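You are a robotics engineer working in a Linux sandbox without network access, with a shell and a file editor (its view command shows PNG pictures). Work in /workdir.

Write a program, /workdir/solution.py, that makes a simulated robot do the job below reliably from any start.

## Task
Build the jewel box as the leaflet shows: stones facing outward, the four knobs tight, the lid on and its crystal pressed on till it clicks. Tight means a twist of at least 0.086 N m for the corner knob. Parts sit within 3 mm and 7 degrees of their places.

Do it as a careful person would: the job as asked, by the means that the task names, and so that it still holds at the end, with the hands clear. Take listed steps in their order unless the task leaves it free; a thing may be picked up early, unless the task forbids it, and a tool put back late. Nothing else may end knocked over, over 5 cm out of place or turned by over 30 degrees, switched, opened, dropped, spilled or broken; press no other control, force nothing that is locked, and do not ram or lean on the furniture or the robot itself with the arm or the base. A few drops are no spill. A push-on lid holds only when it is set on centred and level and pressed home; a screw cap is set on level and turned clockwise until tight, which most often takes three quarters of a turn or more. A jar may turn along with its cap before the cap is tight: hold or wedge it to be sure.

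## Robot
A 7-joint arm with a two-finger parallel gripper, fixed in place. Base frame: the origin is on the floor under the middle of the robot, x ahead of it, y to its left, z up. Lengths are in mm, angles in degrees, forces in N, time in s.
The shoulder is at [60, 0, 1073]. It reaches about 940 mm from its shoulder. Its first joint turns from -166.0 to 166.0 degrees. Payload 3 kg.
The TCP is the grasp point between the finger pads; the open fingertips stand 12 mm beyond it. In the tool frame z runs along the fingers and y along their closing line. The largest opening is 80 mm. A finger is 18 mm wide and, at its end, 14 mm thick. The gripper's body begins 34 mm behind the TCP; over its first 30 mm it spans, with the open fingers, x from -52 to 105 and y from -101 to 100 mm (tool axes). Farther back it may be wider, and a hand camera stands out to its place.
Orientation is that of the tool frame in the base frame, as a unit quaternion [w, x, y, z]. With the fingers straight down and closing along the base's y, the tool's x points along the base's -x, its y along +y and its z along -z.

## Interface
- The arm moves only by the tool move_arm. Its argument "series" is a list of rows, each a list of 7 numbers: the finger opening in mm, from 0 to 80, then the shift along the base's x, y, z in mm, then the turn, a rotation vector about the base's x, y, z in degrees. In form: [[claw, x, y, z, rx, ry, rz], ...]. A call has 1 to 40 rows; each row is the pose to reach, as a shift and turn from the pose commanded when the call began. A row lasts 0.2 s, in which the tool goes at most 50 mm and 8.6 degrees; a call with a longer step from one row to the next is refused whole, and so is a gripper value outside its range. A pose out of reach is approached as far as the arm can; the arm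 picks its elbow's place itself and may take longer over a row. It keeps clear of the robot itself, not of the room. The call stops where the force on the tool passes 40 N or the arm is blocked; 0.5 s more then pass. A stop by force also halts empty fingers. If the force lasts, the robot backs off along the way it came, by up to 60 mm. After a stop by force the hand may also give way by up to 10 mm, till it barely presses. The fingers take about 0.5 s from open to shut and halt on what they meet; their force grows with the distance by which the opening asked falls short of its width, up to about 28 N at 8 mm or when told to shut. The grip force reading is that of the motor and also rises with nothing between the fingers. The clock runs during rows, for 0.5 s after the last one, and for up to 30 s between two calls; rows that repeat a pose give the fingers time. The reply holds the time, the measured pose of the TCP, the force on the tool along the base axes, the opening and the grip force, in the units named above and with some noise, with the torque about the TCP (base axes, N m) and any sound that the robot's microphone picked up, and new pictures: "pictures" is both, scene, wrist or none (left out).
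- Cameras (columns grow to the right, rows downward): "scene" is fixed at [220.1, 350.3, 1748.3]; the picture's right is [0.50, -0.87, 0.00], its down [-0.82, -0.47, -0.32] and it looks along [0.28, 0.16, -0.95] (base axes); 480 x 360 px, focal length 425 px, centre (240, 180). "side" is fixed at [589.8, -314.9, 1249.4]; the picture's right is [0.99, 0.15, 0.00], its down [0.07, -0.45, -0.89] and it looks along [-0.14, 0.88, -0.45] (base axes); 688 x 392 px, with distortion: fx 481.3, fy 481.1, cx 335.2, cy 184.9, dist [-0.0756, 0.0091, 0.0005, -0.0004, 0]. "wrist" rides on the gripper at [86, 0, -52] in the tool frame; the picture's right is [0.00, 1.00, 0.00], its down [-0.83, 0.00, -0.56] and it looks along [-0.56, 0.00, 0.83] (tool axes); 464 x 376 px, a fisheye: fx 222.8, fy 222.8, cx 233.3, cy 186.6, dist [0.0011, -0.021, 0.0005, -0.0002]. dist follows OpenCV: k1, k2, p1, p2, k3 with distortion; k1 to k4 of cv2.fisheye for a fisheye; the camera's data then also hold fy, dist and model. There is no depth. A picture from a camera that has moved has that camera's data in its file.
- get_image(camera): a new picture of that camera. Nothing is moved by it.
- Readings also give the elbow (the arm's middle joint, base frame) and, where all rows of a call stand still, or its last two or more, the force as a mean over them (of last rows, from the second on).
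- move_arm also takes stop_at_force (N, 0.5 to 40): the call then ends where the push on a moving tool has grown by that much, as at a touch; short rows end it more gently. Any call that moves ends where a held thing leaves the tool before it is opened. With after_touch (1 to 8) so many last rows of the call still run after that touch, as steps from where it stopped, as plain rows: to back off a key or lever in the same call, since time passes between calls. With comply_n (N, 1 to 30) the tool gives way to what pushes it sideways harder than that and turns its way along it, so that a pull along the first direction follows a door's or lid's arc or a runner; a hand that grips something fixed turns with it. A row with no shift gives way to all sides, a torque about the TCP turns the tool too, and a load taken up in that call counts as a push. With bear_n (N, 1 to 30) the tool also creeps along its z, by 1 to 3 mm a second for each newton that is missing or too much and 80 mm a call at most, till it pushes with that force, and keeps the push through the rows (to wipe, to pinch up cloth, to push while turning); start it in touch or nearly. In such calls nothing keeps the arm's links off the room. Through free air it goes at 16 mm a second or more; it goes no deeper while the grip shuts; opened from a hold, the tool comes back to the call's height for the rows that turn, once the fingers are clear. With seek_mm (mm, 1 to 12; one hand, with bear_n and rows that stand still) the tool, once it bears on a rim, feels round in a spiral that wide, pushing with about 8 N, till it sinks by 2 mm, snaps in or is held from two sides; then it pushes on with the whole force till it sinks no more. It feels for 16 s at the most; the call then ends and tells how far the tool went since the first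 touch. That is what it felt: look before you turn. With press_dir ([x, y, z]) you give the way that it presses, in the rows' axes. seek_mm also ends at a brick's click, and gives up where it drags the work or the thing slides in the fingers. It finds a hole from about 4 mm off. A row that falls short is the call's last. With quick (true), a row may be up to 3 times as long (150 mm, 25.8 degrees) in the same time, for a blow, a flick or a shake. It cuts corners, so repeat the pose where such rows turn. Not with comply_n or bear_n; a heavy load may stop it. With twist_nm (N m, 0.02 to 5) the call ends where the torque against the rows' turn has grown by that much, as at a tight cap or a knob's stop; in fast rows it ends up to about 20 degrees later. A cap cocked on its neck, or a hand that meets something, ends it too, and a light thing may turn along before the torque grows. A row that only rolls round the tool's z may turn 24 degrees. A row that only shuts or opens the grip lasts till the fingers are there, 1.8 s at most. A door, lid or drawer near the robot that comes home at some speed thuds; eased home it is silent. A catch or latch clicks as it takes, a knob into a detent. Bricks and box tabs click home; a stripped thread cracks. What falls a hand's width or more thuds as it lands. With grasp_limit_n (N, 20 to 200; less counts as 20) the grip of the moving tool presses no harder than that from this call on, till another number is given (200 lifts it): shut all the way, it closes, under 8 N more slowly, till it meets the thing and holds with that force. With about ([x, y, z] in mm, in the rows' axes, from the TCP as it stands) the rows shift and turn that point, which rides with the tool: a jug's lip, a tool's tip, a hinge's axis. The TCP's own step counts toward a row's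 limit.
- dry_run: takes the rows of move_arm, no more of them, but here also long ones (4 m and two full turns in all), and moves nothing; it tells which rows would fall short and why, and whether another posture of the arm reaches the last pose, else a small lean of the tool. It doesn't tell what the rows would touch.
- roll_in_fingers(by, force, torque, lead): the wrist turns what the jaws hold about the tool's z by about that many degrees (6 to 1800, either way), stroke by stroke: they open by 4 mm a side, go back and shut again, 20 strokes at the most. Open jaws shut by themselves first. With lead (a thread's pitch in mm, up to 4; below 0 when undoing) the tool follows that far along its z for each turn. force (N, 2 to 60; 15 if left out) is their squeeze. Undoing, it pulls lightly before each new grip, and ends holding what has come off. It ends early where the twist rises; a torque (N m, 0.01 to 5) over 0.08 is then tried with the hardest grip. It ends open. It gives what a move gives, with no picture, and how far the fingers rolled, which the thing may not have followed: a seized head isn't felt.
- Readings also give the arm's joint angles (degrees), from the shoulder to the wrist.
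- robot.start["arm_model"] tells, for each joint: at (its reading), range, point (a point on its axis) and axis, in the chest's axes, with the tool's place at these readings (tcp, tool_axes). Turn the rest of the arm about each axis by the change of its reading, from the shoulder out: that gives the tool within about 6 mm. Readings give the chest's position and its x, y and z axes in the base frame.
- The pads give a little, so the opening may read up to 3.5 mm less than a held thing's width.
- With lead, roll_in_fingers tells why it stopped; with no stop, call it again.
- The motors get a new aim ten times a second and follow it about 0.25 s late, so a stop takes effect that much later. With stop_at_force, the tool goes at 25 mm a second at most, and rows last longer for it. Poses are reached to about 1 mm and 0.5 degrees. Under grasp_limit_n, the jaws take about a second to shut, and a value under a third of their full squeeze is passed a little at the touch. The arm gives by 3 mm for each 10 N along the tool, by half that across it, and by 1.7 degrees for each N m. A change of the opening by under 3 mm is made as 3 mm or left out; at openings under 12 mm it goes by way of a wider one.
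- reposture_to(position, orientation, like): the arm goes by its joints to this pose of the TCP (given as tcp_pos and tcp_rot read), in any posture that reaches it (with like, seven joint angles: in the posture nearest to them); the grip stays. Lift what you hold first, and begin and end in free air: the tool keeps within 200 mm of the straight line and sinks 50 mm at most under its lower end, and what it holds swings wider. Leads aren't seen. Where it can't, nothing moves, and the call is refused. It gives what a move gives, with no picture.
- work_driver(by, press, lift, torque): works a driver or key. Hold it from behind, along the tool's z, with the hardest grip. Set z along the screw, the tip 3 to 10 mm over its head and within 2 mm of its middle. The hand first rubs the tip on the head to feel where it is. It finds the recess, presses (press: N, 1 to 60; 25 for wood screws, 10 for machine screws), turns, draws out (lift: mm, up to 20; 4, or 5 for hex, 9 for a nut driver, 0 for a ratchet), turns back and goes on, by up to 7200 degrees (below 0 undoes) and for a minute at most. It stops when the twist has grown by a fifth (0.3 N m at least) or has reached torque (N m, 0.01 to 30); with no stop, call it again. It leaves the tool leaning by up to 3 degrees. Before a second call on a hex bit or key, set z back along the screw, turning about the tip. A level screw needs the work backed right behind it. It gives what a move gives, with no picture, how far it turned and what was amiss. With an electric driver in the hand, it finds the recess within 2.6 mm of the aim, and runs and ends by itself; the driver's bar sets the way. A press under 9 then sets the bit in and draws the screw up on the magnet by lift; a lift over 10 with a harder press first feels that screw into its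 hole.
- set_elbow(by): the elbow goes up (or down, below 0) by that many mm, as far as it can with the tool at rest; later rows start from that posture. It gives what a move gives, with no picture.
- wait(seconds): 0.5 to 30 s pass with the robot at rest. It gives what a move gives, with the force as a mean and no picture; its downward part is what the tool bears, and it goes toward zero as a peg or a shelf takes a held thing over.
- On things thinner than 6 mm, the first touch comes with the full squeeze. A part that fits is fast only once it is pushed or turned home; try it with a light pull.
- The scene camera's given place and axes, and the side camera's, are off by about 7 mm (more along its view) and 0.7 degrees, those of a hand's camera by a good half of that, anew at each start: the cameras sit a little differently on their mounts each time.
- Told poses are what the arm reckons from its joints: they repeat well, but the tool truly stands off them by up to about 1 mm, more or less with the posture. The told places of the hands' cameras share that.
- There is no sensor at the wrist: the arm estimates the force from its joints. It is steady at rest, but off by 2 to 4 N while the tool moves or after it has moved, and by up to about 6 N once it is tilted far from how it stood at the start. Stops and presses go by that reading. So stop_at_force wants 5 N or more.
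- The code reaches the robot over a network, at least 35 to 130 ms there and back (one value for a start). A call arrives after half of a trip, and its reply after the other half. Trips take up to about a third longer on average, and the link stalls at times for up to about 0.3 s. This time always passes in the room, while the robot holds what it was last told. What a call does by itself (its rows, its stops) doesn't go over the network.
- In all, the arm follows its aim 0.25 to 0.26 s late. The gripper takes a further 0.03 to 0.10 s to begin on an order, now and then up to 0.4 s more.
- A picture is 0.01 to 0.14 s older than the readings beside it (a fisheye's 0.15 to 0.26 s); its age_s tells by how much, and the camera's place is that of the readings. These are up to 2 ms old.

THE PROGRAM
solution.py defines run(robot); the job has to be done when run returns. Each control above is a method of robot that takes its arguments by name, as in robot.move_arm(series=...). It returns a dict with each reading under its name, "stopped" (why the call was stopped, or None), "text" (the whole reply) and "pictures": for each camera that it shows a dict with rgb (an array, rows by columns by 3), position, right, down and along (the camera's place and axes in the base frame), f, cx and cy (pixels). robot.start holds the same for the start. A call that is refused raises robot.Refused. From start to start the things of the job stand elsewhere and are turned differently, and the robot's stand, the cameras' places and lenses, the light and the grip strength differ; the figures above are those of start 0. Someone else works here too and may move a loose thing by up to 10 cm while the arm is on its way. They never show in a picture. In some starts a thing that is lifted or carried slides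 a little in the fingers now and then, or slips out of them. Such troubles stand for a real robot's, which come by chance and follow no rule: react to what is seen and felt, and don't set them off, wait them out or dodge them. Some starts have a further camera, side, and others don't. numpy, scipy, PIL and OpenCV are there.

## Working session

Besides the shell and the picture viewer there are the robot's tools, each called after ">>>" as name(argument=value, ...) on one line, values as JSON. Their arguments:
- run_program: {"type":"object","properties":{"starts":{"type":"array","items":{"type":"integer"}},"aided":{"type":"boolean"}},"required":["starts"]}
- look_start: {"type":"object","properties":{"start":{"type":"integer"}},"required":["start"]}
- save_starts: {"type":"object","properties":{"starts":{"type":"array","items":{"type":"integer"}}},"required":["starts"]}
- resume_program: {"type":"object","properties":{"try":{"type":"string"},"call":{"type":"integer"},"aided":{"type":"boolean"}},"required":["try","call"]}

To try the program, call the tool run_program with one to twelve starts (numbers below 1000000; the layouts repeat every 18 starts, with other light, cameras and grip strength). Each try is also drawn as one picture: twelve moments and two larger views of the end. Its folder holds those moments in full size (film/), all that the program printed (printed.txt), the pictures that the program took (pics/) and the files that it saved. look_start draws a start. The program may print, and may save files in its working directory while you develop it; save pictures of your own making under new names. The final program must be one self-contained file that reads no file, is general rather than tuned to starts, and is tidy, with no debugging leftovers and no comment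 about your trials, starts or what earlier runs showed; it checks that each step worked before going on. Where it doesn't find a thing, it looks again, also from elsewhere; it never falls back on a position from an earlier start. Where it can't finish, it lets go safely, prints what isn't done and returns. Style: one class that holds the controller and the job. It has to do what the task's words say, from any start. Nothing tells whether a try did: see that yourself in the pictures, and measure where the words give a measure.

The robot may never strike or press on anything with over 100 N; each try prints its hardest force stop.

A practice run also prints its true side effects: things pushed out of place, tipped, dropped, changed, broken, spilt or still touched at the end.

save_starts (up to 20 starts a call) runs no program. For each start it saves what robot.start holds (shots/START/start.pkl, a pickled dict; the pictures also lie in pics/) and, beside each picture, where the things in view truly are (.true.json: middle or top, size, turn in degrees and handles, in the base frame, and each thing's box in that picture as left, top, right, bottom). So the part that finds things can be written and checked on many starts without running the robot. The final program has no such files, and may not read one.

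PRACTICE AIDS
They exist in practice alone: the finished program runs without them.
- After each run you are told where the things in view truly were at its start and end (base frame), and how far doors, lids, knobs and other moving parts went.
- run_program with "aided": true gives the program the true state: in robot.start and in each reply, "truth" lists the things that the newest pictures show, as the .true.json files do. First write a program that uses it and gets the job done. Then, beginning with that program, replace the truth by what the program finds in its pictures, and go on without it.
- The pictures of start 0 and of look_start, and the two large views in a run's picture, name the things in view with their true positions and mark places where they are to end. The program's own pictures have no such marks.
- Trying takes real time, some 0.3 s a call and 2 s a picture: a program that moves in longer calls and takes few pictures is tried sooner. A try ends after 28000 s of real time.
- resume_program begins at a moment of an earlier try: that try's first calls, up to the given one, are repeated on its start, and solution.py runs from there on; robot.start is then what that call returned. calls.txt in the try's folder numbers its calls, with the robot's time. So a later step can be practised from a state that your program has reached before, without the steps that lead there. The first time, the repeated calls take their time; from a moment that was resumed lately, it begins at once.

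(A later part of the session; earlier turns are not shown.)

```bash
cd /workdir; cat src/e_job.py
```

```text
# ---------------------------------------------------------------- the job

STEPS = ([("post", flat(x, y, FLOOR, 180 + 90 * k)) for k, (x, y) in enumerate(RODS)]
         + [("long panel", flat(0, -41, FLOOR, 0)), ("long panel", flat(0, 41, FLOOR, 180)),
            ("short panel", flat(56, 0, FLOOR, 90)), ("short panel", flat(-56, 0, FLOOR, -90)),
            ("long divider", flat(0, 0, FLOOR, 0)), ("short divider", flat(0, 0, FLOOR, 90)),
            ("frame", flat(0, 0, FLOOR + POST_HEIGHT, 0))]
         + [("knob", flat(x, y, FRAME_TOP, 0)) for x, y in RODS]
         + [("lid", flat(0, 0, FRAME_TOP - 4, 0)), ("crystal", flat(0, 0, FRAME_TOP + 17, 0))])
SEARCH_ORDER = ["base", "frame", "lid", *PLATES, "post", *GEMS]
SURVEYS = [[(-240, -120, 240, 90), (0, -40, 240, 90), (240, -70, 240, 90), (200, 20, 220, 170), (-200, 20, 220, 10),
            (20, -80, 220, 265)],
           [(-300, 10, 200, 110), (-110, 20, 200, 70), (110, 20, 200, 110), (330, 10, 200, 70), (300, -130, 200, 180),
            (60, -150, 200, 200), (-60, -150, 200, -20), (-280, -130, 200, 0)]]

WIDTHS = {"post": 20, "long panel": 4, "short panel": 4, "long divider": 3, "short divider": 3, "frame": 19.5,
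          "knob": 18.6, "lid": 17.5, "crystal": 21.3}
PITCHES = (0, -14, -29, 14, 27, 38, 47)  # the hand's leans that still let it reach down to the table
PAD = 3.5  # from the TCP to the middle of the pads, along the fingers
EMPTY = 1.2  # shut fingers that read less hold nothing
SEATED = 2.5  # a part that stops no farther over its seat is down
PROBED = 3.3  # the same for a part whose top is felt with the fingertips
SLID = (8.5, 27.0)  # a plate that stops this far over its seat most likely hangs lower in the fingers than it did
ASIDES = [(0, 0), (0, 1.4), (0, -1.4), (1.4, 0), (-1.4, 0), (1.8, 1.8), (-1.8, -1.8), (1.8, -1.8), (-1.8, 1.8)]
RIDE = 6.0  # how far over its seat a knob stands before its thread takes
ENTERED = {"knob": 7.4, "crystal": 5.0}  # over its seat, for a gem whose hole has found the rod or pin
PITCH = 1.0  # of the knobs' thread
KNOB_TWIST = 0.12  # N m, well over the 0.086 that counts as tight
ATTEMPTS = 10


def landed(part, gap):
    """Whether a part that stops that far over its seat may be let go without further trying."""
    if "panel" in part.kind:
        return gap < SLID[1]
    return gap <= ENTERED.get(part.kind, SEATED) or part.kind in PLATES and not part.snags and SLID[0] < gap < SLID[1]


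def pinch(point, heading, pitch=0.0):
    """The tool's pose with the middle of the pads at the point."""
    return tool_pose(point, heading, pitch) @ shift(z=-PAD)


def grasps(kind):
    """Tool poses in the axes of an upright part, each with a cost; deep, central and straight is cheapest."""
    if kind == "frame":
        rails = [((x, side * 41.25, 3.5), heading, abs(x) / 4) for x, side, heading in lattice((0, -24, 24), (1, -1), (0, 180))]
        rails += [((side * 56.25, y, 3.5), heading, 3 + abs(y) / 4) for y, side, heading in lattice((0, -14, 14), (1, -1), (90, -90))]
        return [(raised(pinch(point, heading, pitch), by + abs(pitch) / 12), cost + by + abs(pitch) / 3)
                for point, heading, cost in rails for by, pitch in lattice((0, 5.5), (0, -20, 20))]
    if kind in GEMS:
        return [(pinch((0, 0, 11.5), heading), 0) for heading in range(0, 360, 15)]
    if kind == "lid":
        return [(pinch((0, 0, 19 + abs(pitch) / 12), heading, pitch), abs(pitch) / 6)
                for heading, pitch in lattice(range(0, 360, 15), [0, -12, 12, -22, 22, 32])]
    if kind == "post":
        options = lattice([0], [17, 12], range(0, 360, 90), range(-48, 49, 12))
    else:
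        options = lattice([0, -14, 14, -24, 24], [16, 11], [0, 180], range(-40, 41, 10))
    top = SHAPES[kind].size[2]
    return [(pinch((x, 0, top - depth), heading, pitch), abs(x) / 10 + abs(pitch) / 6 + (17 - depth) / 4)
            for x, depth, heading, pitch in options]


def span(part, T):
    """How wide the part is between the fingers of a tool at the pose."""
    return WIDTHS[part.kind] if tilt(part) < 20 else float(np.ptp(apply(part.pose, part.shape.points) @ T[:3, 1]))


def gape(part, T):
    """How far the fingers open to go round the part."""
    return span(part, T) + (10 if part.kind in GEMS else 14)


def lowest_point(T, opening):
    return hand_corners(T, hand_boxes(opening))[:, 2].min()


def righting(axis, T):
    """The turn about the closing line of a tool at the pose that brings the axis upright."""
    return np.degrees(np.arctan2(np.cross(axis, Z) @ T[:3, 1], axis[2]))


def regrasps(part, mat):
    """Ways to take a part that can't go in as it lies: tool pose, turn about the closing line, cost."""
    kind, axis, lean = part.kind, part.pose[:3, 2], tilt(part)
    if kind not in GEMS and lean < 20:
        return [(part.pose @ G, 0, cost) for G, cost in grasps(kind)]
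    if kind not in ("post", *GEMS):
        return plate_regrasps(part, mat) if kind in PLATES else []
    first = bearing(axis if 20 < lean < 170 else mat.pose[:3, 0])
    if kind in GEMS:
        holds = [(heading, along, 0, abs(along) / 3) for heading in range(0, 360, 10) for along in (0, -4, 4)]
        holds += [(heading, 0, cant, 8) for heading in range(0, 360, 15) for cant in (-10, 10)]
    else:
        holds = [(heading, along, 0, (14 - along) / 3) for heading in (0, 180) for along in (14, 0, -12)]
        holds += [(heading, 0, 0, 6) for heading in (90, 270)]
    options = []
    for (heading, along, cant, cost), pitch in itertools.product(holds, PITCHES):
        ahead = turn(Z, first + heading * (kind in GEMS))[:3, 0]
        T = pinch(middle(part) + along * ahead + Z * (kind in GEMS), first + heading, pitch) @ turn(X, cant)
        lowest = lowest_point(T, gape(part, T))
        under = float(ground(mat, middle(part)))
        for lift in {max(0, level + 1.5 - lowest) for level in (under, mat.pose[2, 3], under + 12 * (kind == "post"))}:
            if lift < (12 if kind == "post" else 8):
                askew = abs(wrap(heading, 90)) / 10 * (20 < lean < 170)
                options.append((raised(T, lift), 0, cost + lift + 25 * (lean > 20) + abs(pitch) / 10 + askew))
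                if not cant and (lean > 170 or lean > 20 and heading % 180 == 0):
                    options += [(raised(T, lift), swing, cost + lift + more) for swing, more in swings(part, T, pitch)]
    return options


def swings(part, T, pitch):
    """Turns about the closing line that stand a part up, or lay a knob that is on its head on its side; with costs."""
    lean, needed = tilt(part), righting(part.pose[:3, 2], T)
    if part.kind == "post":
        return [(needed, 0)]
    wanted = np.array([1, -1] if lean > 170 else [np.sign(needed)]) * (abs(needed) - 85 * (lean > 104))
    possible = np.clip(wanted, min(PITCHES) - pitch, max(PITCHES) - pitch)
    return [(swing, missing / 2) for swing, missing in zip(possible, np.abs(wanted - possible)) if missing < 26]


def plate_regrasps(plate, mat):
    """A fallen plate is taken by two edges and stood up; one on end is taken by its faces and set upright."""
    (length, _, height), (along, _, up) = plate.shape.size, plate.pose[:3, :3].T
    floor = apply(plate.pose, plate.shape.points)[:, 2].min()
    options = []
    if abs(along[2]) > 0.7:
        end = along * np.sign(along[2])
        for heading, pitch, inset in lattice((0, 180), (*PITCHES, -45, -58, 60, 70, 78), (13, 24)):
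            T = pinch(middle(plate) + (length / 2 - inset) * end + (height / 2 - 14) * up, bearing(up) + heading, pitch)
            options.append((T, righting(up, T), inset / 8 + abs(pitch + righting(up, T)) / 12))
    else:
        ends = [(side * along, length, height) for side in (1, -1)] + [(side * up, height, length) for side in (1, -1)]
        for (end, long, wide), (heading, pitch, inset) in itertools.product(ends, lattice((0, 180), PITCHES, (13, 24, 35, 46))):
            if inset < long / 2 + 2 and wide < 72 and end[2] > -0.7:
                T = pinch(middle(plate) + (long / 2 - inset) * end, bearing(end) + heading, pitch)
                T = raised(T, floor - lowest_point(T, wide + 14))
                for lift in {0, max(0, mat.pose[2, 3] - floor)}:
                    cost = inset / 8 + abs(pitch) / 6 + 3 * lift + 6 * (wide > long)
                    options += [(raised(T, lift), swing, cost + 25 * (swing == 0)) for swing in (righting(end, T), 0)]
    return [(T, swing, cost) for T, swing, cost in options if angle_between((T @ turn(Y, swing))[:3, 2], -Z) < 80]


def swung(part, T, swing):
    """The part's pose over the origin after it is taken at T, swung and lowered; None if the hand is in the way."""
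    grip = inverse(T) @ part.pose
    turned = T @ turn(Y, swing) @ grip
    if part.kind not in GEMS or not swing and tilt(part) < 20:
        turned = levelled(turned)
    turned = shift(*-apply(turned, part.shape.middle)) @ turned
    turned = raised(turned, -apply(turned, part.shape.points)[:, 2].min())
    fall = max(0, 1 - lowest_point(turned @ inverse(grip), gape(part, T)))
    return raised(turned, fall) if fall < (5 if part.kind not in PLATES else 1.5) else None


def fingertip_poses(part):
    """Tool poses, with costs, in which the lowest edge of the shut fingers lies on the part's top."""
    spots = [(0, -41), (0, 41), (-56, 0), (56, 0)] if part.kind == "frame" else [(0, 0)]
    tops = [(*apply(part.pose, part.shape.middle + (x, y, 0))[:2], top_of(part)) for x, y in spots]
    return [(tool_pose(top, heading, pitch) @ shift(9 * np.sign(pitch), 0, -12), abs(pitch) / 3)
            for top in tops for heading, pitch in lattice(range(0, 360, 20), (0, -20, 20, 38))]


def bounds(part, T):
    """Level axes for the part at the pose, and the box round it in these."""
    points = apply(inverse(levelled(T)) @ T, part.shape.points)
    return levelled(T), np.array([[points.min(0), points.max(0)]])


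def head_toward(part, direction):
    """The pose of a post or plate, whose head and foot look alike, with its head on the side of the direction."""
    pivot = unit(X + Y) if part.kind == "post" else Y
    return part.pose if part.pose[:3, 2] @ direction >= 0 else part.pose @ shift(z=part.shape.size[2]) @ turn(pivot, 180)


def equal_turns(kind):
    """Turns about its own upright axis after which a part is the same."""
    step = 45 if kind in GEMS else 360 if kind == "post" or "panel" in kind else 180
    return [turn(Z, yaw) for yaw in range(0, 360, step)]
```

```bash
cd /workdir; sed -n 1,430p src/f_builder.py
```

```text
class Setback(Exception):
    """A step went wrong in a way that a fresh look and another attempt may mend."""


class Builder:
    """Drives the arm, keeps track of the parts and builds the box."""

    def __init__(self, robot):
        self.robot, self.reply = robot, robot.start
        self.arm, self.aim = make_arm(robot.start), reported_pose(robot.start)
        self.opening = float(robot.start["opening"])
        self.mount, self.gains = np.eye(4), np.ones(3)
        self.mat = self.leaflet = self.base = self.held = self.grip = self.way_back = self.missed = None
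        self.parts, self.failed, self.heard, self.width = [], [], "", 0.0
        self.jolted = self.bumped = False  # the base may have moved a little; anything may have moved far

    # ------------------------------------------------------------ moving

    @property
    def tool(self):
        return reported_pose(self.reply)

    @property
    def mounted(self):
        return [part for part in self.parts if part.seat is not None]

    @property
    def loose(self):
        return [part for part in self.parts if part.seat is None and part is not self.base]

    def others(self, *left_out):
        """The things in the room, without the held one and those left out."""
        things = [self.leaflet, *self.parts]
        return [t for t in things if t and t is not self.held and not any(t is u for u in left_out)]

    def take_reply(self, reply, resync=False):
        self.reply = reply
        self.heard += str(reply.get("heard", ""))
        self.bumped |= any(word in (reply["stopped"] or "") for word in ("passed its limit", "blocked"))
        if resync or reply["stopped"] or "out of reach" in reply["text"]:
            self.aim = self.tool
        if self.held:
            self.held.pose = self.tool @ self.grip
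            if "left the tool" in reply["text"] or reply["opening"] < EMPTY:
                part, self.held = self.held, None
                part.pose = rested(part.kind, part.pose, self.mat)
                raise Setback(f"the {part.kind} slipped out of the fingers")

    def move(self, poses, opening=None, **options):
        """Runs the tool through the poses. Returns whether a touch, asked for in the options, ended the move."""
        self.opening = self.opening if opening is None else float(np.clip(opening, 0, 80))
        pictures = options.pop("pictures", "none")
        for first in range(0, len(poses), 20):
            batch = poses[first:first + 20]
            rows = [[self.opening, *difference(T, self.aim).tolist()] for T in batch]
            reply = self.robot.move_arm(series=rows, pictures=pictures if first + 20 >= len(poses) else "none", **options)
            self.aim = batch[-1]
            self.take_reply(reply, resync="bear_n" in options)
            if reply["stopped"] and options:
                return True
            if reply["stopped"] or "out of reach" in reply["text"]:
                raise Setback(f"the arm stopped on its way: {reply['stopped'] or 'out of reach'}")
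        return False

    def go(self, poses, opening=None, **options):
        """A move through free air that comes to rest; what the tool then stands off its aim is counted in."""
        self.move([*poses, poses[-1], poses[-1]], opening, **options)
        error, slack = difference(self.tool, self.aim), np.array([0.5, 0.5, 0.5, 0.3, 0.3, 0.3])
        self.aim = nudged(self.aim, error - np.clip(error, -slack, slack))

    def feel(self, T, force=8, slow=8):
        """Goes straight to the pose, slowly, and the last stretch more so. Returns whether it touched something first."""
        near = nudged(T, np.r_[unit(difference(self.aim, T)[:3]) * min(slow, distance(self.aim, T)), 0, 0, 0])
        return self.move(glide(self.aim, near, step=5) + glide(near, T, step=2), stop_at_force=force)

    def rise(self, by):
        self.go(glide(self.aim, raised(self.aim, by), step=15))

    def set_fingers(self, opening):
        self.move([self.aim] * 2, opening)

    def hand(self, opening):
        """Boxes for the hand and what it holds, with room under that for sliding."""
        boxes = hand_boxes(opening)
        if self.held:
            points = apply(self.grip, self.held.shape.points)
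            boxes = np.vstack([hand_boxes(self.reply["opening"]), [[points.min(0), points.max(0) + 6 * Z]]])
        return boxes

    def route(self, T, roll, boxes):
        """The legs of the lowest way to the pose that stays clear of things and within reach; else the best one."""
        world, best = make_world(self.mat, self.others()), (-np.inf, None)
        wanted = min(clearance(world, end, boxes, 25) for end in (self.aim, T)) - 1
        for level in max(self.aim[2, 3], T[2, 3]) + np.array([-np.inf, 0, 30, 60, 100, 150, 200]):
            start, end = (raised(U, max(level - U[2, 3], 0)) for U in (self.aim, T))
            halfway = glide(start, end, roll, count=2)[0]
            for swerve in (0, 70, -70):
                bend = shift(*swerve * unit((halfway[:3, 3] - self.arm.points[0]) * [1, 1, 0])) @ halfway
                across = [(start, bend, roll / 2), (bend, end, roll / 2)] if swerve else [(start, end, roll)]
                legs = [(self.aim, start, 0), *across, (end, T, 0)]
                margin = min(clearance(world, U, boxes, 25) for leg in legs for U in glide(*leg, step=20)) - wanted
                if margin > best[0]:
                    passed = [U for leg in legs for U in glide(*leg)][:-1:2]
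                    margin = min(margin, 0) - 4 * any(joints_for(self.arm, U, 0.3) is None for U in passed)
                if margin > best[0]:
                    best = margin, legs
                if margin >= 0:
                    return legs
        self.note("route", best[0], wanted)
        if best[0] + wanted < 0:
            raise Setback("there is no free way for the hand")
        return best[1]

    def mend_posture(self):
        """Brings an elbow that has drifted aside back up, with the hand raised as far as its swing asks."""
        world, boxes = make_world(self.mat, self.others()), self.hand(self.opening)
        for _ in range(5):
            now, joints = np.array(self.reply["joint angles"]), joints_for(self.arm, self.aim, 0)
            if joints is None or abs(now[2] - joints[2]) < min(12 + abs(now[1]), 30):
                return
            swing = [forward(self.arm, now + share * (joints - now))[0] for share in np.linspace(0, 1, 12)]
            if min(clearance(world, U, boxes) for U in swing) > 25:
                self.note("elbow", now, joints, max(distance(U, self.aim) for U in swing))
                quaternion = np.roll(Rotation.from_matrix(self.aim[:3, :3]).as_quat(), 1)
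                self.take_reply(self.robot.reposture_to(position=self.aim[:3, 3].tolist(), orientation=quaternion.tolist(),
                                                        like=joints.tolist()), resync=True)
                self.note("elbow'", self.reply["joint angles"], self.reply["tcp_pos"], self.reply["stopped"])
                return
            self.rise(35)

    def travel(self, T, opening=None, **options):
        """Goes from free air to free air, as directly as the things in between allow."""
        self.failed.append(T)
        joints = joints_for(self.arm, T)
        if joints is None:
            raise Setback("the place is out of reach")
        self.mend_posture()
        roll, path = winding(joints) - winding(self.reply["joint angles"]), []
        for start, end, leg_roll in self.route(T, roll, self.hand(max(self.opening, opening or 0))):
            if np.abs(difference(start, end)).max() > 0.01 or abs(leg_roll) > 180:
                path += glide(start, end, leg_roll, 25 if end[2, 3] < start[2, 3] - 20 else 45) + [end]
        self.go(path[:-1] or [T], opening, **options)
        self.failed.pop()

    def hover(self, T, height, opening=None, **options):
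        """Travels to that height over the pose, or higher where the way down gets narrow before it."""
        world, boxes = make_world(self.mat, self.others()), self.hand(self.opening if opening is None else opening)
        narrow = [rise + 10 for rise in np.arange(height, 110, 10) if clearance(world, raised(T, rise), boxes, 8) < 6]
        self.travel(raised(T, max([height, *narrow])), opening, **options)

    # ------------------------------------------------------------ looking

    def view(self):
        """The wrist picture of the last reply."""
        view = develop(make_view(self.reply["pictures"]["wrist"]), self.gains)
        view.eye = view.told @ self.mount
        view.hand = [Record(shape=hand_shape(round(self.reply["opening"])), pose=self.tool)]
        if self.held:
            view.hand.append(make_thing(self.held.kind, self.held.pose))
        return view

    def look_from(self, poses):
        """Pictures from the poses, each raised and drawn into easier reach as far as need be."""
        world, boxes = make_world(self.mat, self.others()), self.hand(80)
        places = []
        for T in poses:
            outward = (T[:3, 3] - self.arm.points[0]) * [1, 1, 0]
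            easier = unit(outward) * np.sign(550 - np.linalg.norm(outward))
            for pull, rise in sorted(lattice(range(0, 200, 20), range(0, 120, 15)), key=sum):
                U = shift(*(pull * easier + rise * Z)) @ T
                if clearance(world, U, boxes) > 18 and (joints := joints_for(self.arm, U)) is not None:
                    places.append((joints[6], U))
                    break
        views = []
        while places:
            places.sort(key=lambda place: -abs(place[0] - self.reply["joint angles"][6]))
            self.travel(places.pop()[1], None if self.held else 80, pictures="wrist")
            views.append(self.view())
        if not views:
            raise Setback("there is no place to look from")
        return views

    def look_round(self, thing, count=3, turned=0):
        """Pictures of the thing from several sides."""
        centre = middle(thing)
        place = (*centre[:2], top_of(thing) + (40 if thing.kind == "base" else 60))
        first = bearing(centre - self.arm.points[0]) + 55 + turned
        spread = {2: (-75, 75), 3: (-120, 0, 120), 4: (-135, -45, 45, 130)}[count]
        return self.look_from([tool_pose(place, first + side) for side in spread])

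    def survey(self, round_number=0):
        shots = SURVEYS[round_number % len(SURVEYS)]
        return self.look_from([self.mat.pose @ tool_pose((x, y, z), heading, 10) for x, y, z, heading in shots])

    def find_workplace(self):
        """Finds the mat and the leaflet, and takes the first survey of the table."""
        pictures = self.robot.start["pictures"]
        first = [develop(make_view(pictures[camera]), self.gains) for camera in ("scene", "wrist")]
        self.mat, score = find_mat(first)
        for side in (45, -45):
            if score < 0.4:
                self.go(glide(self.aim, turn(Z, side) @ reported_pose(self.robot.start)), pictures="both")
                first = [develop(make_view(self.reply["pictures"][camera]), self.gains) for camera in ("scene", "wrist")]
                self.mat, score = find_mat(first)
        if score < 0.4:
            raise Setback("the mat is not to be seen")
        self.leaflet = find_leaflet(first[:1], self.mat)
        views = self.survey()
        self.mat, _ = find_mat(views)
        self.gains = felt_gains(views, self.mat)
        views = [develop(view, self.gains) for view in views]
        fit(self.mat, views, (), (30, 30, 30, 0.01, 0.01, 5), (24, 18, 12, 8, 6, 4, 3, 3))
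        self.leaflet = find_leaflet([first[0], *views], self.mat)
        return views

    def find_parts(self, views, kinds=SEARCH_ORDER):
        """Adds the parts of the kit that the views show and that are not known yet."""
        for kind in kinds:
            wanted = max(1, sum(kind == step for step, _ in STEPS))
            while sum(part.kind == kind for part in self.parts) < wanted:
                scene = make_scene(views, self.others())
                part = (locate(kind, racks_for(kind, self.mat), scene, self.mat)
                        or locate(kind, search(kind, scene, self.mat, count=3), scene, self.mat))
                if not part:
                    break
                if kind == "post":
                    outward = self.mat.pose[:3, :2] @ (apply(inverse(self.mat.pose), middle(part))[:2] / MAT_SIZE) ** 7
                    part.pose = head_toward(part, unit(outward) + 2 * Z)
                self.parts.append(part)

    def calibrate(self):
        """Measures the base, and with it how the camera sits on the hand."""
        place = (*self.base.pose[:2, 3], self.base.pose[2, 3] + 135)
        outward = bearing(self.base.pose[:3, 3] - self.arm.points[0])
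        views = self.look_round(self.base, 4)
        views += self.look_from([tool_pose(place, outward + 90, pitch) @ shift(x=-pitch) for pitch in (28, -22)])
        if not self.remeasure(self.base, views):
            return False
        self.base.pose = aligned(self.base.pose, Z, Z)
        mount = fit_mount(self.mount, [self.base], views, self.others(self.base))
        shares = [edge_equations(view, self.base, self.others(self.base), 2)[3].mean() for view in views]
        if min(shares) < 0.5 * max(shares):
            return False
        self.mount = mount
        return True

    def prepare(self):
        views = self.find_workplace()
        for attempt in range(4):
            self.parts = []
            self.find_parts(views, ["base"])
            self.base = self.mat.base = next(iter(self.parts), None)
            if self.base and self.calibrate():
                break
            views = self.survey(attempt + 1)
        else:
            raise Setback("the base is not to be found")
        for view in views:
            view.eye = view.told @ self.mount
        self.mat.pose[2, 3] = self.base.pose[2, 3]
        fit(self.mat, views, self.others(), (9, 9, 0.01, 0.01, 0.01, 2))
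        settle_leaflet(self.leaflet, views, self.mat)
        self.find_parts(views)

    def remeasure(self, part, views):
        """Finds a loose part in close views, near where it was. Returns whether its pose is now clear."""
        scene = make_scene(views, self.others(part))
        found = locate(part.kind, [part.pose], scene, self.mat)
        if not found or found.score < 0.65:
            guesses = search(part.kind, scene, self.mat, middle(part), count=2)
            found = best_of(filter(None, [found, locate(part.kind, guesses, scene, self.mat)]))
        if not found:
            return False
        if part.kind in ("post", *PLATES):
            fall = part.pose[:3, 2] if tilt(part) > 45 else unit((middle(found) - middle(part)) * [1, 1, 0])
            notch = notch_side(found, scene) if "divider" in part.kind else 0
            found.pose = head_toward(found, fall + 2 * Z + 5 * notch)
        part.pose, part.score, yaw = found.pose, found.score, 0
        if part.kind == "post" and tilt(part) < 25:
            yaw = groove_turn(part, scene)
        elif part.kind.endswith("panel") and tilt(part) < 25:
            yaw = stones_turn(part, scene)
        part.pose = part.pose @ turn(Z, yaw or 0)
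        for rack in racks_for(part.kind, self.mat):
            if distance(rack, part.pose) < 4 and tilt(part) < 3:
                self.mat.pose = shift(*(part.pose - rack)[:2, 3]) @ self.mat.pose
        return yaw is not None

    def box_at(self, T, scene):
        """The base with all that is mounted on it, fitted to a scene from a rough pose, with its likeness as score."""
        box = joined(self.base, self.mounted)
        box.pose = rested("base", T, self.mat)
        fit(box, scene.views, scene.known, LEVEL, (9, 7, 5, 4, 3, 2))
        box.score = likeness(box, scene)
        return box

    def place_base(self, T):
        self.base.pose = T
        for part in self.mounted:
            part.pose = T @ part.seat

    def check_base(self, views, trust):
        """Whether the base stands where it did; if so, its pose is moved by the trusted share to where it is seen."""
        scene = make_scene(views, self.others(self.base, *self.mounted))
        box = joined(self.base, self.mounted)
        scores = []
        for aside in (shift(), shift(x=8), shift(x=-8), shift(y=8), shift(y=-8), turn(Z, 10), turn(Z, -10)):
            box.pose = self.base.pose @ aside
            scores.append(likeness(box, scene))
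        seen = make_thing("base", self.base.pose)
        edges = fit(seen, views, self.others(self.base), (2, 2, 0.01, 0.01, 0.01, 1), (5, 3, 2, 2))
        self.note("base", scores[0], max(scores[1:]), edges, difference(seen.pose, self.base.pose)[[0, 1, 5]])
        too_dark = edges < 0.17
        if scores[0] < (max(0.5, *scores) if too_dark else max(0.28, max(scores) - 0.03)):
            return False
        if not too_dark:
            if distance(seen.pose, self.base.pose) > 3:
                return False
            self.place_base(nudged(self.base.pose, trust * difference(seen.pose, self.base.pose)))
        return True

    def find_base(self):
        """Finds the base again after it has been moved."""
        for attempt in range(3):
            views = self.survey(attempt - 1) if attempt else self.look_round(self.base)
            scene = make_scene(views, self.others(self.base, *self.mounted))
            rim_level = make_thing("mat", raised(self.mat.pose, FLOOR + POST_HEIGHT))
            guesses = [self.base.pose, *search("base", scene, self.mat, count=2), *search("frame", scene, rim_level, count=2)]
            boxes = [self.box_at(T @ turn(Z, yaw), scene) for T in guesses for yaw in (0, 180)]
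            box = max(boxes, key=lambda box: box.score + 0.01 * (box.pose[:3, 0] @ self.base.pose[:3, 0]))
            if box.score > 0.4:
                self.place_base(box.pose)
                if self.check_base(self.look_round(self.base), 1):
                    return
        raise Setback("the base is not to be found")

    def measure_base(self):
        """Takes the base's pose afresh from all sides if it may have been jolted; after a bump, from high up first."""
        if self.bumped:
            self.take_stock(0)
        if self.jolted or self.bumped:
            views = self.look_round(self.base, 4)
            if not all(self.check_base(views, 1) for _ in range(2)):
                self.find_base()
        self.jolted = self.bumped = False

    def take_stock(self, round_number):
        """Surveys the table, forgets the loose parts that are no longer where they were, and finds missing ones."""
        views = self.survey(round_number)
        if not self.check_base(views, 0):
            self.find_base()
        for part in self.loose:
            scene = make_scene(views, self.others(part))
            if part is not self.held and exposure(part, scene) > 0.3 and likeness(part, scene) < 0.2:
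                self.forget(part)
        self.find_parts(views)

    def forget(self, part):
        self.parts = [other for other in self.parts if other is not part]

    def fetch(self, kind):
        """A loose part of the kind, freshly measured from close by."""
        for round_number in range(4):
            loose = [part for part in self.loose if part.kind == kind]
            if loose:
                part = min(loose, key=lambda p: (not is_over(p, self.base), p.snags, tilt(p) > 20,
                                                 distance(p.pose, self.base.pose)))
                if any(self.remeasure(part, self.look_round(part, 3, turned + 35 * part.snags)) for turned in (0, 50)):
                    return part
                self.forget(part)
            self.take_stock(round_number)
        raise Setback(f"no {kind} is to be found")

    def note(self, *words):
        pass

    # ------------------------------------------------------------ handling

    def effort(self, world, T, opening):
        """A cost for having the hand at a pose; infinite where it is out of reach or would touch something."""
        if any(np.abs(np.delete(difference(T, U), 2)).max() < 4 for U in self.failed):
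            return np.inf
        gap = room(world, T, opening, 1.0)
        postures = [joints_for(self.arm, U) for U in (T, raised(T, 70))] if gap >= 1.0 else [None]
        if any(joints is None for joints in postures):
            return np.inf
        return max(map(strain, postures)) + 2 * max(0, 4 - gap) + 0.1 * (8 - gap)

    def plan_install(self, part, target):
        """The grasp and the part's pose at its seat that are easiest together, or None."""
        width, best = WIDTHS[part.kind], (np.inf, None)
        source = make_world(self.mat, self.others())
        goal = make_world(self.mat, self.others(part))
        for G, cost in sorted(grasps(part.kind), key=lambda option: option[1]):
            if cost < best[0]:
                cost += self.effort(source, part.pose @ G, gape(part, G))
            for T in equal_turns(part.kind):
                if cost < best[0] and (total := cost + self.effort(goal, target @ T @ G, width + 9)) < best[0]:
                    best = total, (G, T)
        self.note("plan", best[0])
        return best[1]

    def free_spots(self, part):
        """Points of the mat for setting the part down, the roomiest first."""
        cloud = make_world(self.mat, self.others(part)).cloud[::3]
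        half = MAT_SIZE / 2 - 20
        spots = apply(self.mat.pose, lattice(spaced(-half[0], half[0], 10), spaced(-half[1], half[1], 10), [0]))
        gaps = [cKDTree(cloud[cloud[:, 2] > self.mat.pose[2, 3] + height, :2]).query(spots[:, :2])[0] for height in (2, 30)]
        reach = np.linalg.norm((spots - self.arm.points[0])[:, :2], axis=1)
        merit = np.minimum(gaps[0], 50) + np.minimum(gaps[1], 130) / 2 - np.maximum(np.abs(reach - 560) - 110, 0) / 2
        chosen = []
        for k in np.argsort(-merit):
            if gaps[0][k] > 19 and len(chosen) < 24 and all(np.linalg.norm(spots[k] - spot) > 30 for spot in chosen):
                chosen.append(spots[k])
        return chosen

    def free_places(self, part, turned, spots, world, cost=0):
        """Poses, with costs, in which the part can be set down when it is turned like that over the origin."""
        axes, outline = bounds(part, turned)
        for (rank, spot), yaw in itertools.product(enumerate(spots), range(0, 360, 30)):
            if clearance(world, raised(flat(*spot, yaw) @ axes, 6), outline, 8) > 6.5:
                yield flat(*spot, yaw) @ turned, cost + rank / 5

    def free_racks(self, plate, turned):
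        """The same for the empty racks, which take a plate that is turned upright."""
        racks = [T for T in racks_for(plate.kind, self.mat) if all(distance(T, p.pose) > 30 for p in self.others(plate))]
        racks = [T for T in racks if distance(T, plate.pose) > 30 or tilt(plate) > 20]
        return [(T @ turn(Z, yaw - bearing(turned[:3, 0])) @ turned, 0) for T in racks for yaw in (0, 180)]
```

```bash
cd /workdir; sed -n 430,860p src/f_builder.py
```

```text
        return [(T @ turn(Z, yaw - bearing(turned[:3, 0])) @ turned, 0) for T in racks for yaw in (0, 180)]

    def shifts(self, part, options, bound):
        """Ways to take the part and set it down again that cost less than bound(): the cost and both tool poses."""
        source, goal = make_world(self.mat, self.others()), make_world(self.mat, self.others(part))
        spots, tried = self.free_spots(part), []
        for T, swing, cost in sorted(options, key=lambda option: option[2]):
            if cost >= bound() or tried.count(swing == 0) > 10 or (turned := swung(part, T, swing)) is None:
                continue
            if (cost := cost + self.effort(source, T, gape(part, T))) < bound():
                tried.append(swing == 0)
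                racks = self.free_racks(part, turned) if part.kind in PLATES and turned[2, 2] > 0.9 else []
                upright = 8 * (part.kind in PLATES and abs(turned[2, 2]) > 0.9)  # it stands safer in a rack
                for place, more in itertools.chain(racks, self.free_places(part, turned, spots, goal, upright)):
                    U = place @ inverse(part.pose) @ T
                    if cost + more >= bound():
                        break
                    if (total := cost + more + self.effort(goal, U, span(part, T) + 9)) < bound():
                        yield total, T, U

    def stranded(self, part, T):
        """Whether the part, left lying at the pose, could not be swung up from there."""
        before, part.pose = part.pose, T
        way = next(self.shifts(part, [option for option in regrasps(part, self.mat) if option[1]], lambda: 22), None)
        part.pose = before
        return way is None

    def plan_regrasp(self, part):
        """The tool's poses for taking the part and for setting it down, better turned or better placed; or None."""
        best, checked = (np.inf, None), {}
        for cost, T, U in self.shifts(part, regrasps(part, self.mat), lambda: best[0]):
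            after = U @ inverse(T) @ part.pose
            if after[2, 2] < 0.5 and (part.kind not in GEMS or abs(after[2, 2] - part.pose[2, 2]) < 0.05):
                key = after.round(1).tobytes()
                if key not in checked and len(checked) < 150:
                    checked[key] = self.stranded(part, after)
                cost += 15 * checked.get(key, True)
            best = min(best, (cost, (T, U)), key=lambda plan: plan[0])
        self.note("regrasp", best[0], tilt(part), best[1] and [angle_between(T[:3, 2], -Z) for T in best[1]], len(checked))
        return best[1]

    def pick(self, part, T):
        """Takes the part with the tool at the pose, and lifts it clear of its neighbours."""
        self.width = span(part, T)
        self.hover(T, max(top_of(part) + 30 - T[2, 3], 30), gape(part, T), pictures="wrist")
        scene = make_scene([self.view()], self.others(part))
        check = scored(part.kind, part.pose, scene, (2, 2, 0.01, 0.01, 0.01, 2), (4, 3, 2))
        self.note("pre", check.score, exposure(part, scene), difference(check.pose, part.pose)[[0, 1, 5]])
        confirmed = self.missed is not None and distance(self.missed, part.pose) < 3
        if not confirmed and exposure(part, scene) > 0.6 and (check.score < 0.2 or distance(check.pose, part.pose) > 3):
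            self.missed = part.pose
            raise Setback(f"the {part.kind} is no longer where it was seen")
        by_edges = part.kind in PLATES and self.width > 20  # of a flat plate, the tips only get hold right on the ground
        if self.feel(raised(T, -4), 6) if by_edges else self.feel(T, 10):
            if distance(self.tool, T) > 5:
                self.failed.append(T)
                raise Setback(f"the fingers met something on the way to the {part.kind}")
            self.rise(0.5)
        self.set_fingers(0)
        self.note("shut", self.reply["opening"], self.width, self.tool[2, 3] - T[2, 3])
        if self.reply["opening"] < EMPTY or abs(self.reply["opening"] - self.width) > 3.5:
            self.failed.append(T)
            raise Setback(f"the fingers did not close properly on the {part.kind}")
        along = (inverse(self.tool) @ T)[:3, 3] * [part.kind in ("post", "frame", *PLATES), 0, 1]
        self.held, self.grip, self.way_back = part, shift(*along) @ inverse(T) @ part.pose, T
        self.lift()

    def lift(self):
        self.go(glide(self.aim, raised(self.aim, 20), step=7) + glide(raised(self.aim, 20), raised(self.aim, 70), step=20))

    def measure_slide(self, least=1, most=21):
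        """Corrects the grip by how far the held part has slid down between the pads, as the last picture shows it."""
        part, scene = self.held, self.grip_scene()
        drops = np.r_[0, np.arange(least, min(most, top_of(part) - lowest_point(self.tool, 0) - 1) + 0.5)]
        scores = np.array([scored(part.kind, raised(part.pose, -drop), scene).score for drop in drops])
        self.note("grip", drops[scores.argmax()], scores[0], scores.max())
        if scores.max() > scores[0] + 0.04:
            self.correct_grip(raised(part.pose, -drops[scores.argmax()]))

    def grip_scene(self):
        """The last picture, as a scene in which to find the held part."""
        view = self.view()
        view.hand = view.hand[:1]
        return make_scene([view], self.others())

    def correct_grip(self, T):
        self.held.pose, self.grip = T, inverse(self.tool) @ T

    def let_go(self):
        part, self.held = self.held, None
        self.set_fingers(self.width + 9)
        self.rise(max(top_of(part) + 35 - self.aim[2, 3], 35))

    def set_down(self, T):
        """Sets the held part down with the tool at the pose, or higher where it touches sooner."""
        self.hover(T, 70 if T is self.way_back else 45)
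        target = T @ self.grip
        if any(distance(target, rack) < 5 for rack in racks_for(self.held.kind, self.mat)) and tilt(self.held) < 20:
            self.insert(target, lambda gap: gap <= SEATED)
        else:
            self.feel(raised(T, -1), 6)
        self.let_go()

    def open_place(self):
        """The tool's pose for standing the held part on the open mat."""
        part, world = self.held, make_world(self.mat, self.others())
        places = [(cost + self.effort(world, U @ inverse(self.grip), self.width + 9), U @ inverse(self.grip))
                  for U, cost in self.free_places(part, np.eye(4), self.free_spots(part)[:8], world)]
        cost, T = min(places, key=lambda place: place[0], default=(np.inf, None))
        return T if cost < np.inf else self.way_back

    def takable(self, part, *left_out):
        world = make_world(self.mat, self.others(*left_out))
        return any(self.effort(world, T, gape(part, T)) < np.inf for T, _, _ in regrasps(part, self.mat))

    def plan_drag(self, part):
        """The tool's pose with a shut fingertip on the part, and the shift that brings the part into the open; or None."""
        world, (axes, outline) = make_world(self.mat, self.others(part)), bounds(part, part.pose)
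        holds = [T for T, swing, _ in regrasps(part, self.mat) if not swing]
        holds, steps = holds[::len(holds) // 40 | 1], []
        for way in range(0, 360, 30):
            for length in range(10, 91, 10):
                step = turn(Z, way) @ shift(x=length) @ turn(Z, -way)
                if (clearance(world, raised(step @ axes, 1.5), outline) < 0
                        or ground(self.mat, apply(step, middle(part))) != ground(self.mat, middle(part))):
                    break
                if length % 30 == 0 and (ways := sum(self.effort(world, step @ T, gape(part, T) + 6) < np.inf for T in holds)):
                    steps.append((length / 30 - min(ways, 8), step))
        touches = [(T, cost + self.effort(world, T, 0)) for T, cost in fingertip_poses(part)]
        touches = [(T, cost) for T, cost in touches if cost < np.inf]
        plans = [(cost + more + max(self.effort(world, U, 0) for U in glide(T, step @ T, count=3)), T, step)
                 for more, step in steps for T, cost in touches]
        cost, *plan = min(plans, key=lambda plan: plan[0], default=[np.inf])
        self.note("drag", cost, len(steps), len(touches))
        return plan if cost < np.inf else None

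    def drag(self, part, T, step):
        """Sets the shut fingers on the part, at the pose, and draws it along by the step."""
        self.hover(T, 35, 0)
        self.feel(raised(T, -4), 6)
        self.move(glide(self.aim, step @ self.aim, step=4), bear_n=7, press_dir=[0, 0, -1])
        part.pose = step @ part.pose
        self.rise(45)

    def regrasp(self, part):
        """Sets the part down upright, or nearer to that, or where it is easier to take.

        Where it can't be taken, the neighbour in the way is moved, or the part is drawn into the open.
        """
        near = [p for p in self.loose if p.kind in ("post", "lid", *GEMS) and 0 < distance(p.pose, part.pose) < 150]
        for thing in [part] if self.takable(part) else [p for p in near if self.takable(part, p)]:
            if (thing is part or self.remeasure(thing, self.look_round(thing))) and (plan := self.plan_regrasp(thing)):
                place = plan[1] @ inverse(plan[0]) @ thing.pose
                self.pick(thing, plan[0])
                return self.set_down(place @ inverse(self.grip))
        part.snags += 1
        self.doubt_leaflet(part)
        if part.snags == 2:
            self.take_stock(1)
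        elif (part.kind not in PLATES or tilt(part) > 45) and (plan := self.plan_drag(part)):
            return self.drag(part, *plan)
        raise Setback(f"there is no way to take the {part.kind}")

    def doubt_leaflet(self, part):
        """The leaflet's place is known to a few mm only: assumes it farther from a part that it seems to block."""
        ways = apply(self.leaflet.pose, self.leaflet.shape.cloud) - middle(part)
        nearest = ways[np.linalg.norm(ways, axis=1).argmin()]
        if np.linalg.norm(nearest) < 50:
            self.leaflet.pose = shift(*3 * unit(nearest * [1, 1, 0])) @ self.leaflet.pose

    def shut_in(self, part):
        """Whether the box will have grown too close round a loose part by the time that its turn comes."""
        last = max(k for k, (kind, _) in enumerate(STEPS) if kind == part.kind)
        box = [make_thing(kind, self.base.pose @ seat) for kind, seat in STEPS[:last]]
        world = make_world(self.mat, [self.leaflet, self.base, *box])
        return all(room(world, T, gape(part, T), 3) < 3 for T, _, _ in regrasps(part, self.mat))

    def make_room(self):
        """Moves parts into the open that could no longer be taken once the box has grown."""
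        for part in self.loose:
            if part.kind in ("post", "lid", *GEMS) and distance(part.pose, self.base.pose) < 180 and self.shut_in(part):
                self.note("shut in", part.kind)
                if self.remeasure(part, self.look_round(part)) and self.shut_in(part) and self.plan_regrasp(part):
                    self.regrasp(part)

    def free_hand(self):
        """Brings the hand into free air, and puts what it holds back where it came from."""
        self.aim = self.tool
        if not self.held and self.opening == 0:
            self.set_fingers(self.reply["opening"] + 10)
        self.rise(np.clip(self.mat.pose[2, 3] + 190 - self.aim[2, 3], 5, 70))
        if self.held:
            self.set_down(self.way_back)

    # ------------------------------------------------------------ mounting

    def carry_to(self, seat):
        """Brings the held part over its seat, with the grip and the base measured afresh."""
        height = max(map(top_of, [self.base, *self.mounted])) + 28 - (self.base.pose @ seat)[2, 3]
        for _ in range(2):
            self.travel(raised(self.base.pose @ seat, height) @ inverse(self.grip), pictures="wrist")
            if self.held.kind not in PLATES:
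                self.measure_slide()
            if self.check_base([self.view()], 0.3):
                return self.go([raised(self.base.pose @ seat, height) @ inverse(self.grip)])
            self.find_base()
        raise Setback("the base does not stay in its place")

    def lower(self, target):
        """Lowers the held part until it bears on something. Returns how far it is then over its target."""
        part = self.held
        self.feel(raised(self.aim, target[2, 3] - 8 - part.pose[2, 3]), slow=17)
        gap = part.pose[2, 3] - target[2, 3]
        if part.kind == "lid" and gap > SEATED:
            self.move([self.aim], pictures="wrist")
            on_rim = raised(part.pose, min(4 - gap, 0))
            self.correct_grip(scored("lid", on_rim, self.grip_scene(), (1, 1, 0.5, 0.01, 0.01, 3), WIDE_REACH).pose)
        elif part.kind not in PLATES and gap > ENTERED.get(part.kind, 5):
            self.move([self.aim], pictures="wrist")
            self.measure_slide(6, gap + 1)
        self.note("lower", part.pose[2, 3] - target[2, 3], difference(part.pose, target)[[0, 1, 5]], self.reply["wrist_force"])
        return part.pose[2, 3] - target[2, 3]

    def insert(self, target, down):
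        """Lowers the held part until its gap counts as down; on a rim, it tries a little to each side and feels round.

        A plate that stops high up has most likely turned in the fingers, and is not worked against its neighbours.
        """
        part, gap = self.held, self.lower(target)
        for x, y in ASIDES[part.kind != "lid":]:
            if down(gap) or part.kind in PLATES and gap > SLID[1] and not part.balked:
                break
            self.jolted = True
            self.rise(3)
            self.go([raised(target @ shift(x, y), gap + 3) @ inverse(self.grip)])
            gap = self.lower(target)
        if not down(gap) and part.kind in ("post", *GEMS):
            self.go([raised(target, gap + 1) @ inverse(self.grip)])
            self.move([self.aim] * 3, bear_n=9, seek_mm=3, press_dir=[0, 0, -1])
            self.note("seek", self.reply["stopped"])
            gap = self.lower(target)
        if not (down(gap) or part.kind in PLATES and gap < SLID[1]) or gap < -4 or distance(raised(target, gap), part.pose) > 5.5:
            part.snags, part.balked, self.jolted = part.snags + 1, True, True
            if part.kind in PLATES:
                self.way_back = self.open_place()
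            raise Setback(f"the {part.kind} does not go into its place")

    def probe(self, part, T):
        """How far over its seat a part stands, felt on its top with the shut fingers of a tool placed like T."""
        touch = raised(T, top_of(part) + 1 - lowest_point(T, 0))
        self.travel(raised(touch, 32), 0)
        self.feel(raised(touch, -5))
        height = self.tool[2, 3] - touch[2, 3]
        self.rise(40)
        self.note("probe", height)
        return height

    def roll(self, knob, degrees, torque):
        """Turns the knob between the fingers. Returns whether it got as stiff as the torque.

        The hand wanders a little from stroke to stroke, and takes the box along.
        """
        before, self.opening, self.jolted = self.tool, WIDTHS["knob"] + 10, True
        self.take_reply(self.robot.roll_in_fingers(by=degrees, torque=torque, lead=np.sign(degrees) * PITCH), resync=True)
        self.place_base(shift(*difference(self.tool, before)[:2]) @ self.base.pose)
        knob.turned += self.reply.get("fingers rolled", 0)
        stop = self.reply["stopped"] or ""
        self.note("roll", self.reply.get("fingers rolled"), stop, self.tool[:3, 3], self.heard[-30:])
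        if "nothing" in stop:
            self.rise(40)
            self.verify(knob)
            raise Setback("the fingers have lost the knob")
        return "torque" in stop

    def reach_round(self, knob):
        """Brings the open fingers round a knob on its rod, unless they are there."""
        height = 12 + np.clip(RIDE - PITCH * knob.turned / 360, 0, RIDE)
        grip = pinch(apply(knob.pose, (0, 0, height)), bearing(knob.pose[:3, 3] - self.arm.points[0]) + 45)
        if distance(self.aim, grip) > 8:
            self.hover(grip, 40, WIDTHS["knob"] + 12)
            if self.feel(grip) and distance(self.tool, grip) > 4:
                self.jolted = True
                raise Setback("the fingers do not get round the knob")

    def tighten(self, knob):
        """Screws down a knob that sits on its rod until the twist shows it tight, twice over, and it is felt to be down."""
        for _ in range(5):
            self.reach_round(knob)
            if self.roll(knob, 1800, KNOB_TWIST) and self.roll(knob, 90, KNOB_TWIST):
                self.rise(40)
                if self.probe(knob, tool_pose(apply(knob.pose, (0, 0, 30)), heading_of(self.aim))) < PROBED:
                    knob.fast = True
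                    return
                self.reach_round(knob)
                self.roll(knob, -400, 2 * KNOB_TWIST)
        self.rise(40)
        self.verify(knob)
        raise Setback("the knob does not get tight")

    def press(self, crystal):
        """Presses on the crystal's top with shut fingers, harder each time, until it clicks."""
        outward = bearing(crystal.pose[:3, 3] - self.arm.points[0])
        touch = tool_pose((*crystal.pose[:2, 3], top_of(crystal) + 12), outward + 45)
        self.travel(raised(touch, 30), 0)
        self.feel(raised(touch, -5), 6)
        for force in (20, 26, 32):
            pressed = self.aim
            self.move(glide(pressed, raised(pressed, -14), step=0.7), stop_at_force=force)
            self.go(glide(self.aim, pressed, step=5))
            if "snap" in self.heard:
                break
        self.rise(50)

    def verify(self, part):
        """Checks that a part is in its seat: by sight, and a plate, whose faces mirror the box, by touch."""
        self.measure_base()
        for count in (2, 4):
            views = self.look_round(self.base, count)
            if not self.check_base(views, 0.4):
                self.find_base()
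                views = self.look_round(self.base, count)
            if part.kind in PLATES:
                height = self.probe(part, part.pose @ part.grasp)
                seated, found = abs(height) < PROBED, raised(part.pose, max(height, 0))
            else:
                scene, large = make_scene(views, self.others(part)), part.kind in ("frame", "lid")
                seen = scored(part.kind, part.pose, scene, *([ANY_WAY, WIDE_REACH] if large else [(2, 2, 4, 1, 1, 2), (4, 3, 2, 2)]))
                self.note("verify", seen.score, difference(seen.pose, part.pose))
                on_rim = part.kind == "lid" and seen.pose[2, 3] > part.pose[2, 3] + 1.7
                seated, found = seen.score > 0.3 and not (on_rim or large and distance(seen.pose, part.pose) > 3), seen.pose
            if seated:
                if part.kind == "lid":
                    part.seat = shift(*(inverse(self.base.pose) @ found - part.seat)[:2, 3]) @ part.seat
                return
        part.pose, part.seat, part.snags = found, None, part.snags + 1
        raise Setback(f"the {part.kind} does not sit as it should")

    def bring(self, kind, seat):
        """Takes a part of the kind and puts it into the seat. Returns it."""
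        if kind == "crystal":
            seat = shift(*self.part_in(*STEPS[-2]).seat[:2, 3]) @ seat
        for _ in range(8):
            part = self.fetch(kind)
            if part.turned and np.linalg.norm(middle(part) - apply(self.base.pose @ seat, part.shape.middle)) < 10:
                part.seat, part.pose = seat, self.base.pose @ seat  # a knob that is on its thread must not be lifted
                return part
            plan = self.plan_install(part, self.base.pose @ seat) if tilt(part) < 20 else None
            if plan:
                break
            self.regrasp(part)
        else:
            raise Setback(f"the {kind} does not come to stand")
        part.grasp, seat = plan[0], seat @ plan[1]
        self.pick(part, part.pose @ part.grasp)
        self.carry_to(seat)
        self.heard = ""
        self.insert(self.base.pose @ seat, functools.partial(landed, part))
        if kind == "crystal":
            self.move([self.aim] * 8, bear_n=30)
            self.note("press", self.held.pose[2, 3] - (self.base.pose @ seat)[2, 3], self.heard)
        if kind == "knob":
            self.held = None
        else:
            self.let_go()
        part.seat, part.pose, part.fast = seat, self.base.pose @ seat, kind not in GEMS
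        if kind == "knob":
            part.turned = 0
            self.roll(part, 150, KNOB_TWIST)
        return part

    def part_in(self, kind, seat):
        return next((part for part in self.mounted if part.kind == kind and distance(part.seat, seat) < 10), None)

    def mount_part(self, kind, seat):
        """One step of the leaflet, taken up from wherever it has got to."""
        self.measure_base()
        part = self.part_in(kind, seat) or self.bring(kind, seat)
        if kind != "knob":
            self.verify(part)
        elif not part.fast:
            self.tighten(part)
        if kind == "crystal":
            if "snap" not in self.heard:
                self.press(part)
                self.verify(part)
            if "snap" not in self.heard:
                raise Setback("the crystal does not click")
            part.fast = True

    def persist(self, action, *arguments):
        """Tries the action until it goes through, with the hand freed after each setback."""
        for attempt in range(ATTEMPTS):
            try:
                if attempt and self.mat:
                    self.free_hand()
                return action(*arguments)
            except (Setback, self.robot.Refused, np.linalg.LinAlgError) as setback:
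                self.note("SETBACK", setback, self.reply["tcp_pos"], self.reply["joint angles"], self.reply["text"][-200:])
                print(f"Setback: {setback}.")
        raise Setback("too many setbacks")

    def build(self):
        try:
            self.persist(self.prepare)
            self.persist(self.make_room)
            for kind, seat in STEPS:
                self.persist(self.mount_part, kind, seat)
            self.persist(self.rise, 80)
            print("The jewel box is built.")
        except Setback:
            left = [kind for kind, seat in STEPS if not ((part := self.part_in(kind, seat)) and part.fast)]
            print("Not done: " + ", ".join(left) + ".")
            self.give_up()

    def give_up(self):
        """Lets go of what is held, as gently as it still can, and lifts the hand."""
        try:
            self.persist(self.free_hand)
        except Setback:
            with contextlib.suppress(Setback, self.robot.Refused):
                if self.held:
                    self.feel(raised(self.aim, self.mat.pose[2, 3] - self.aim[2, 3]), 6)
                    self.let_go()
```

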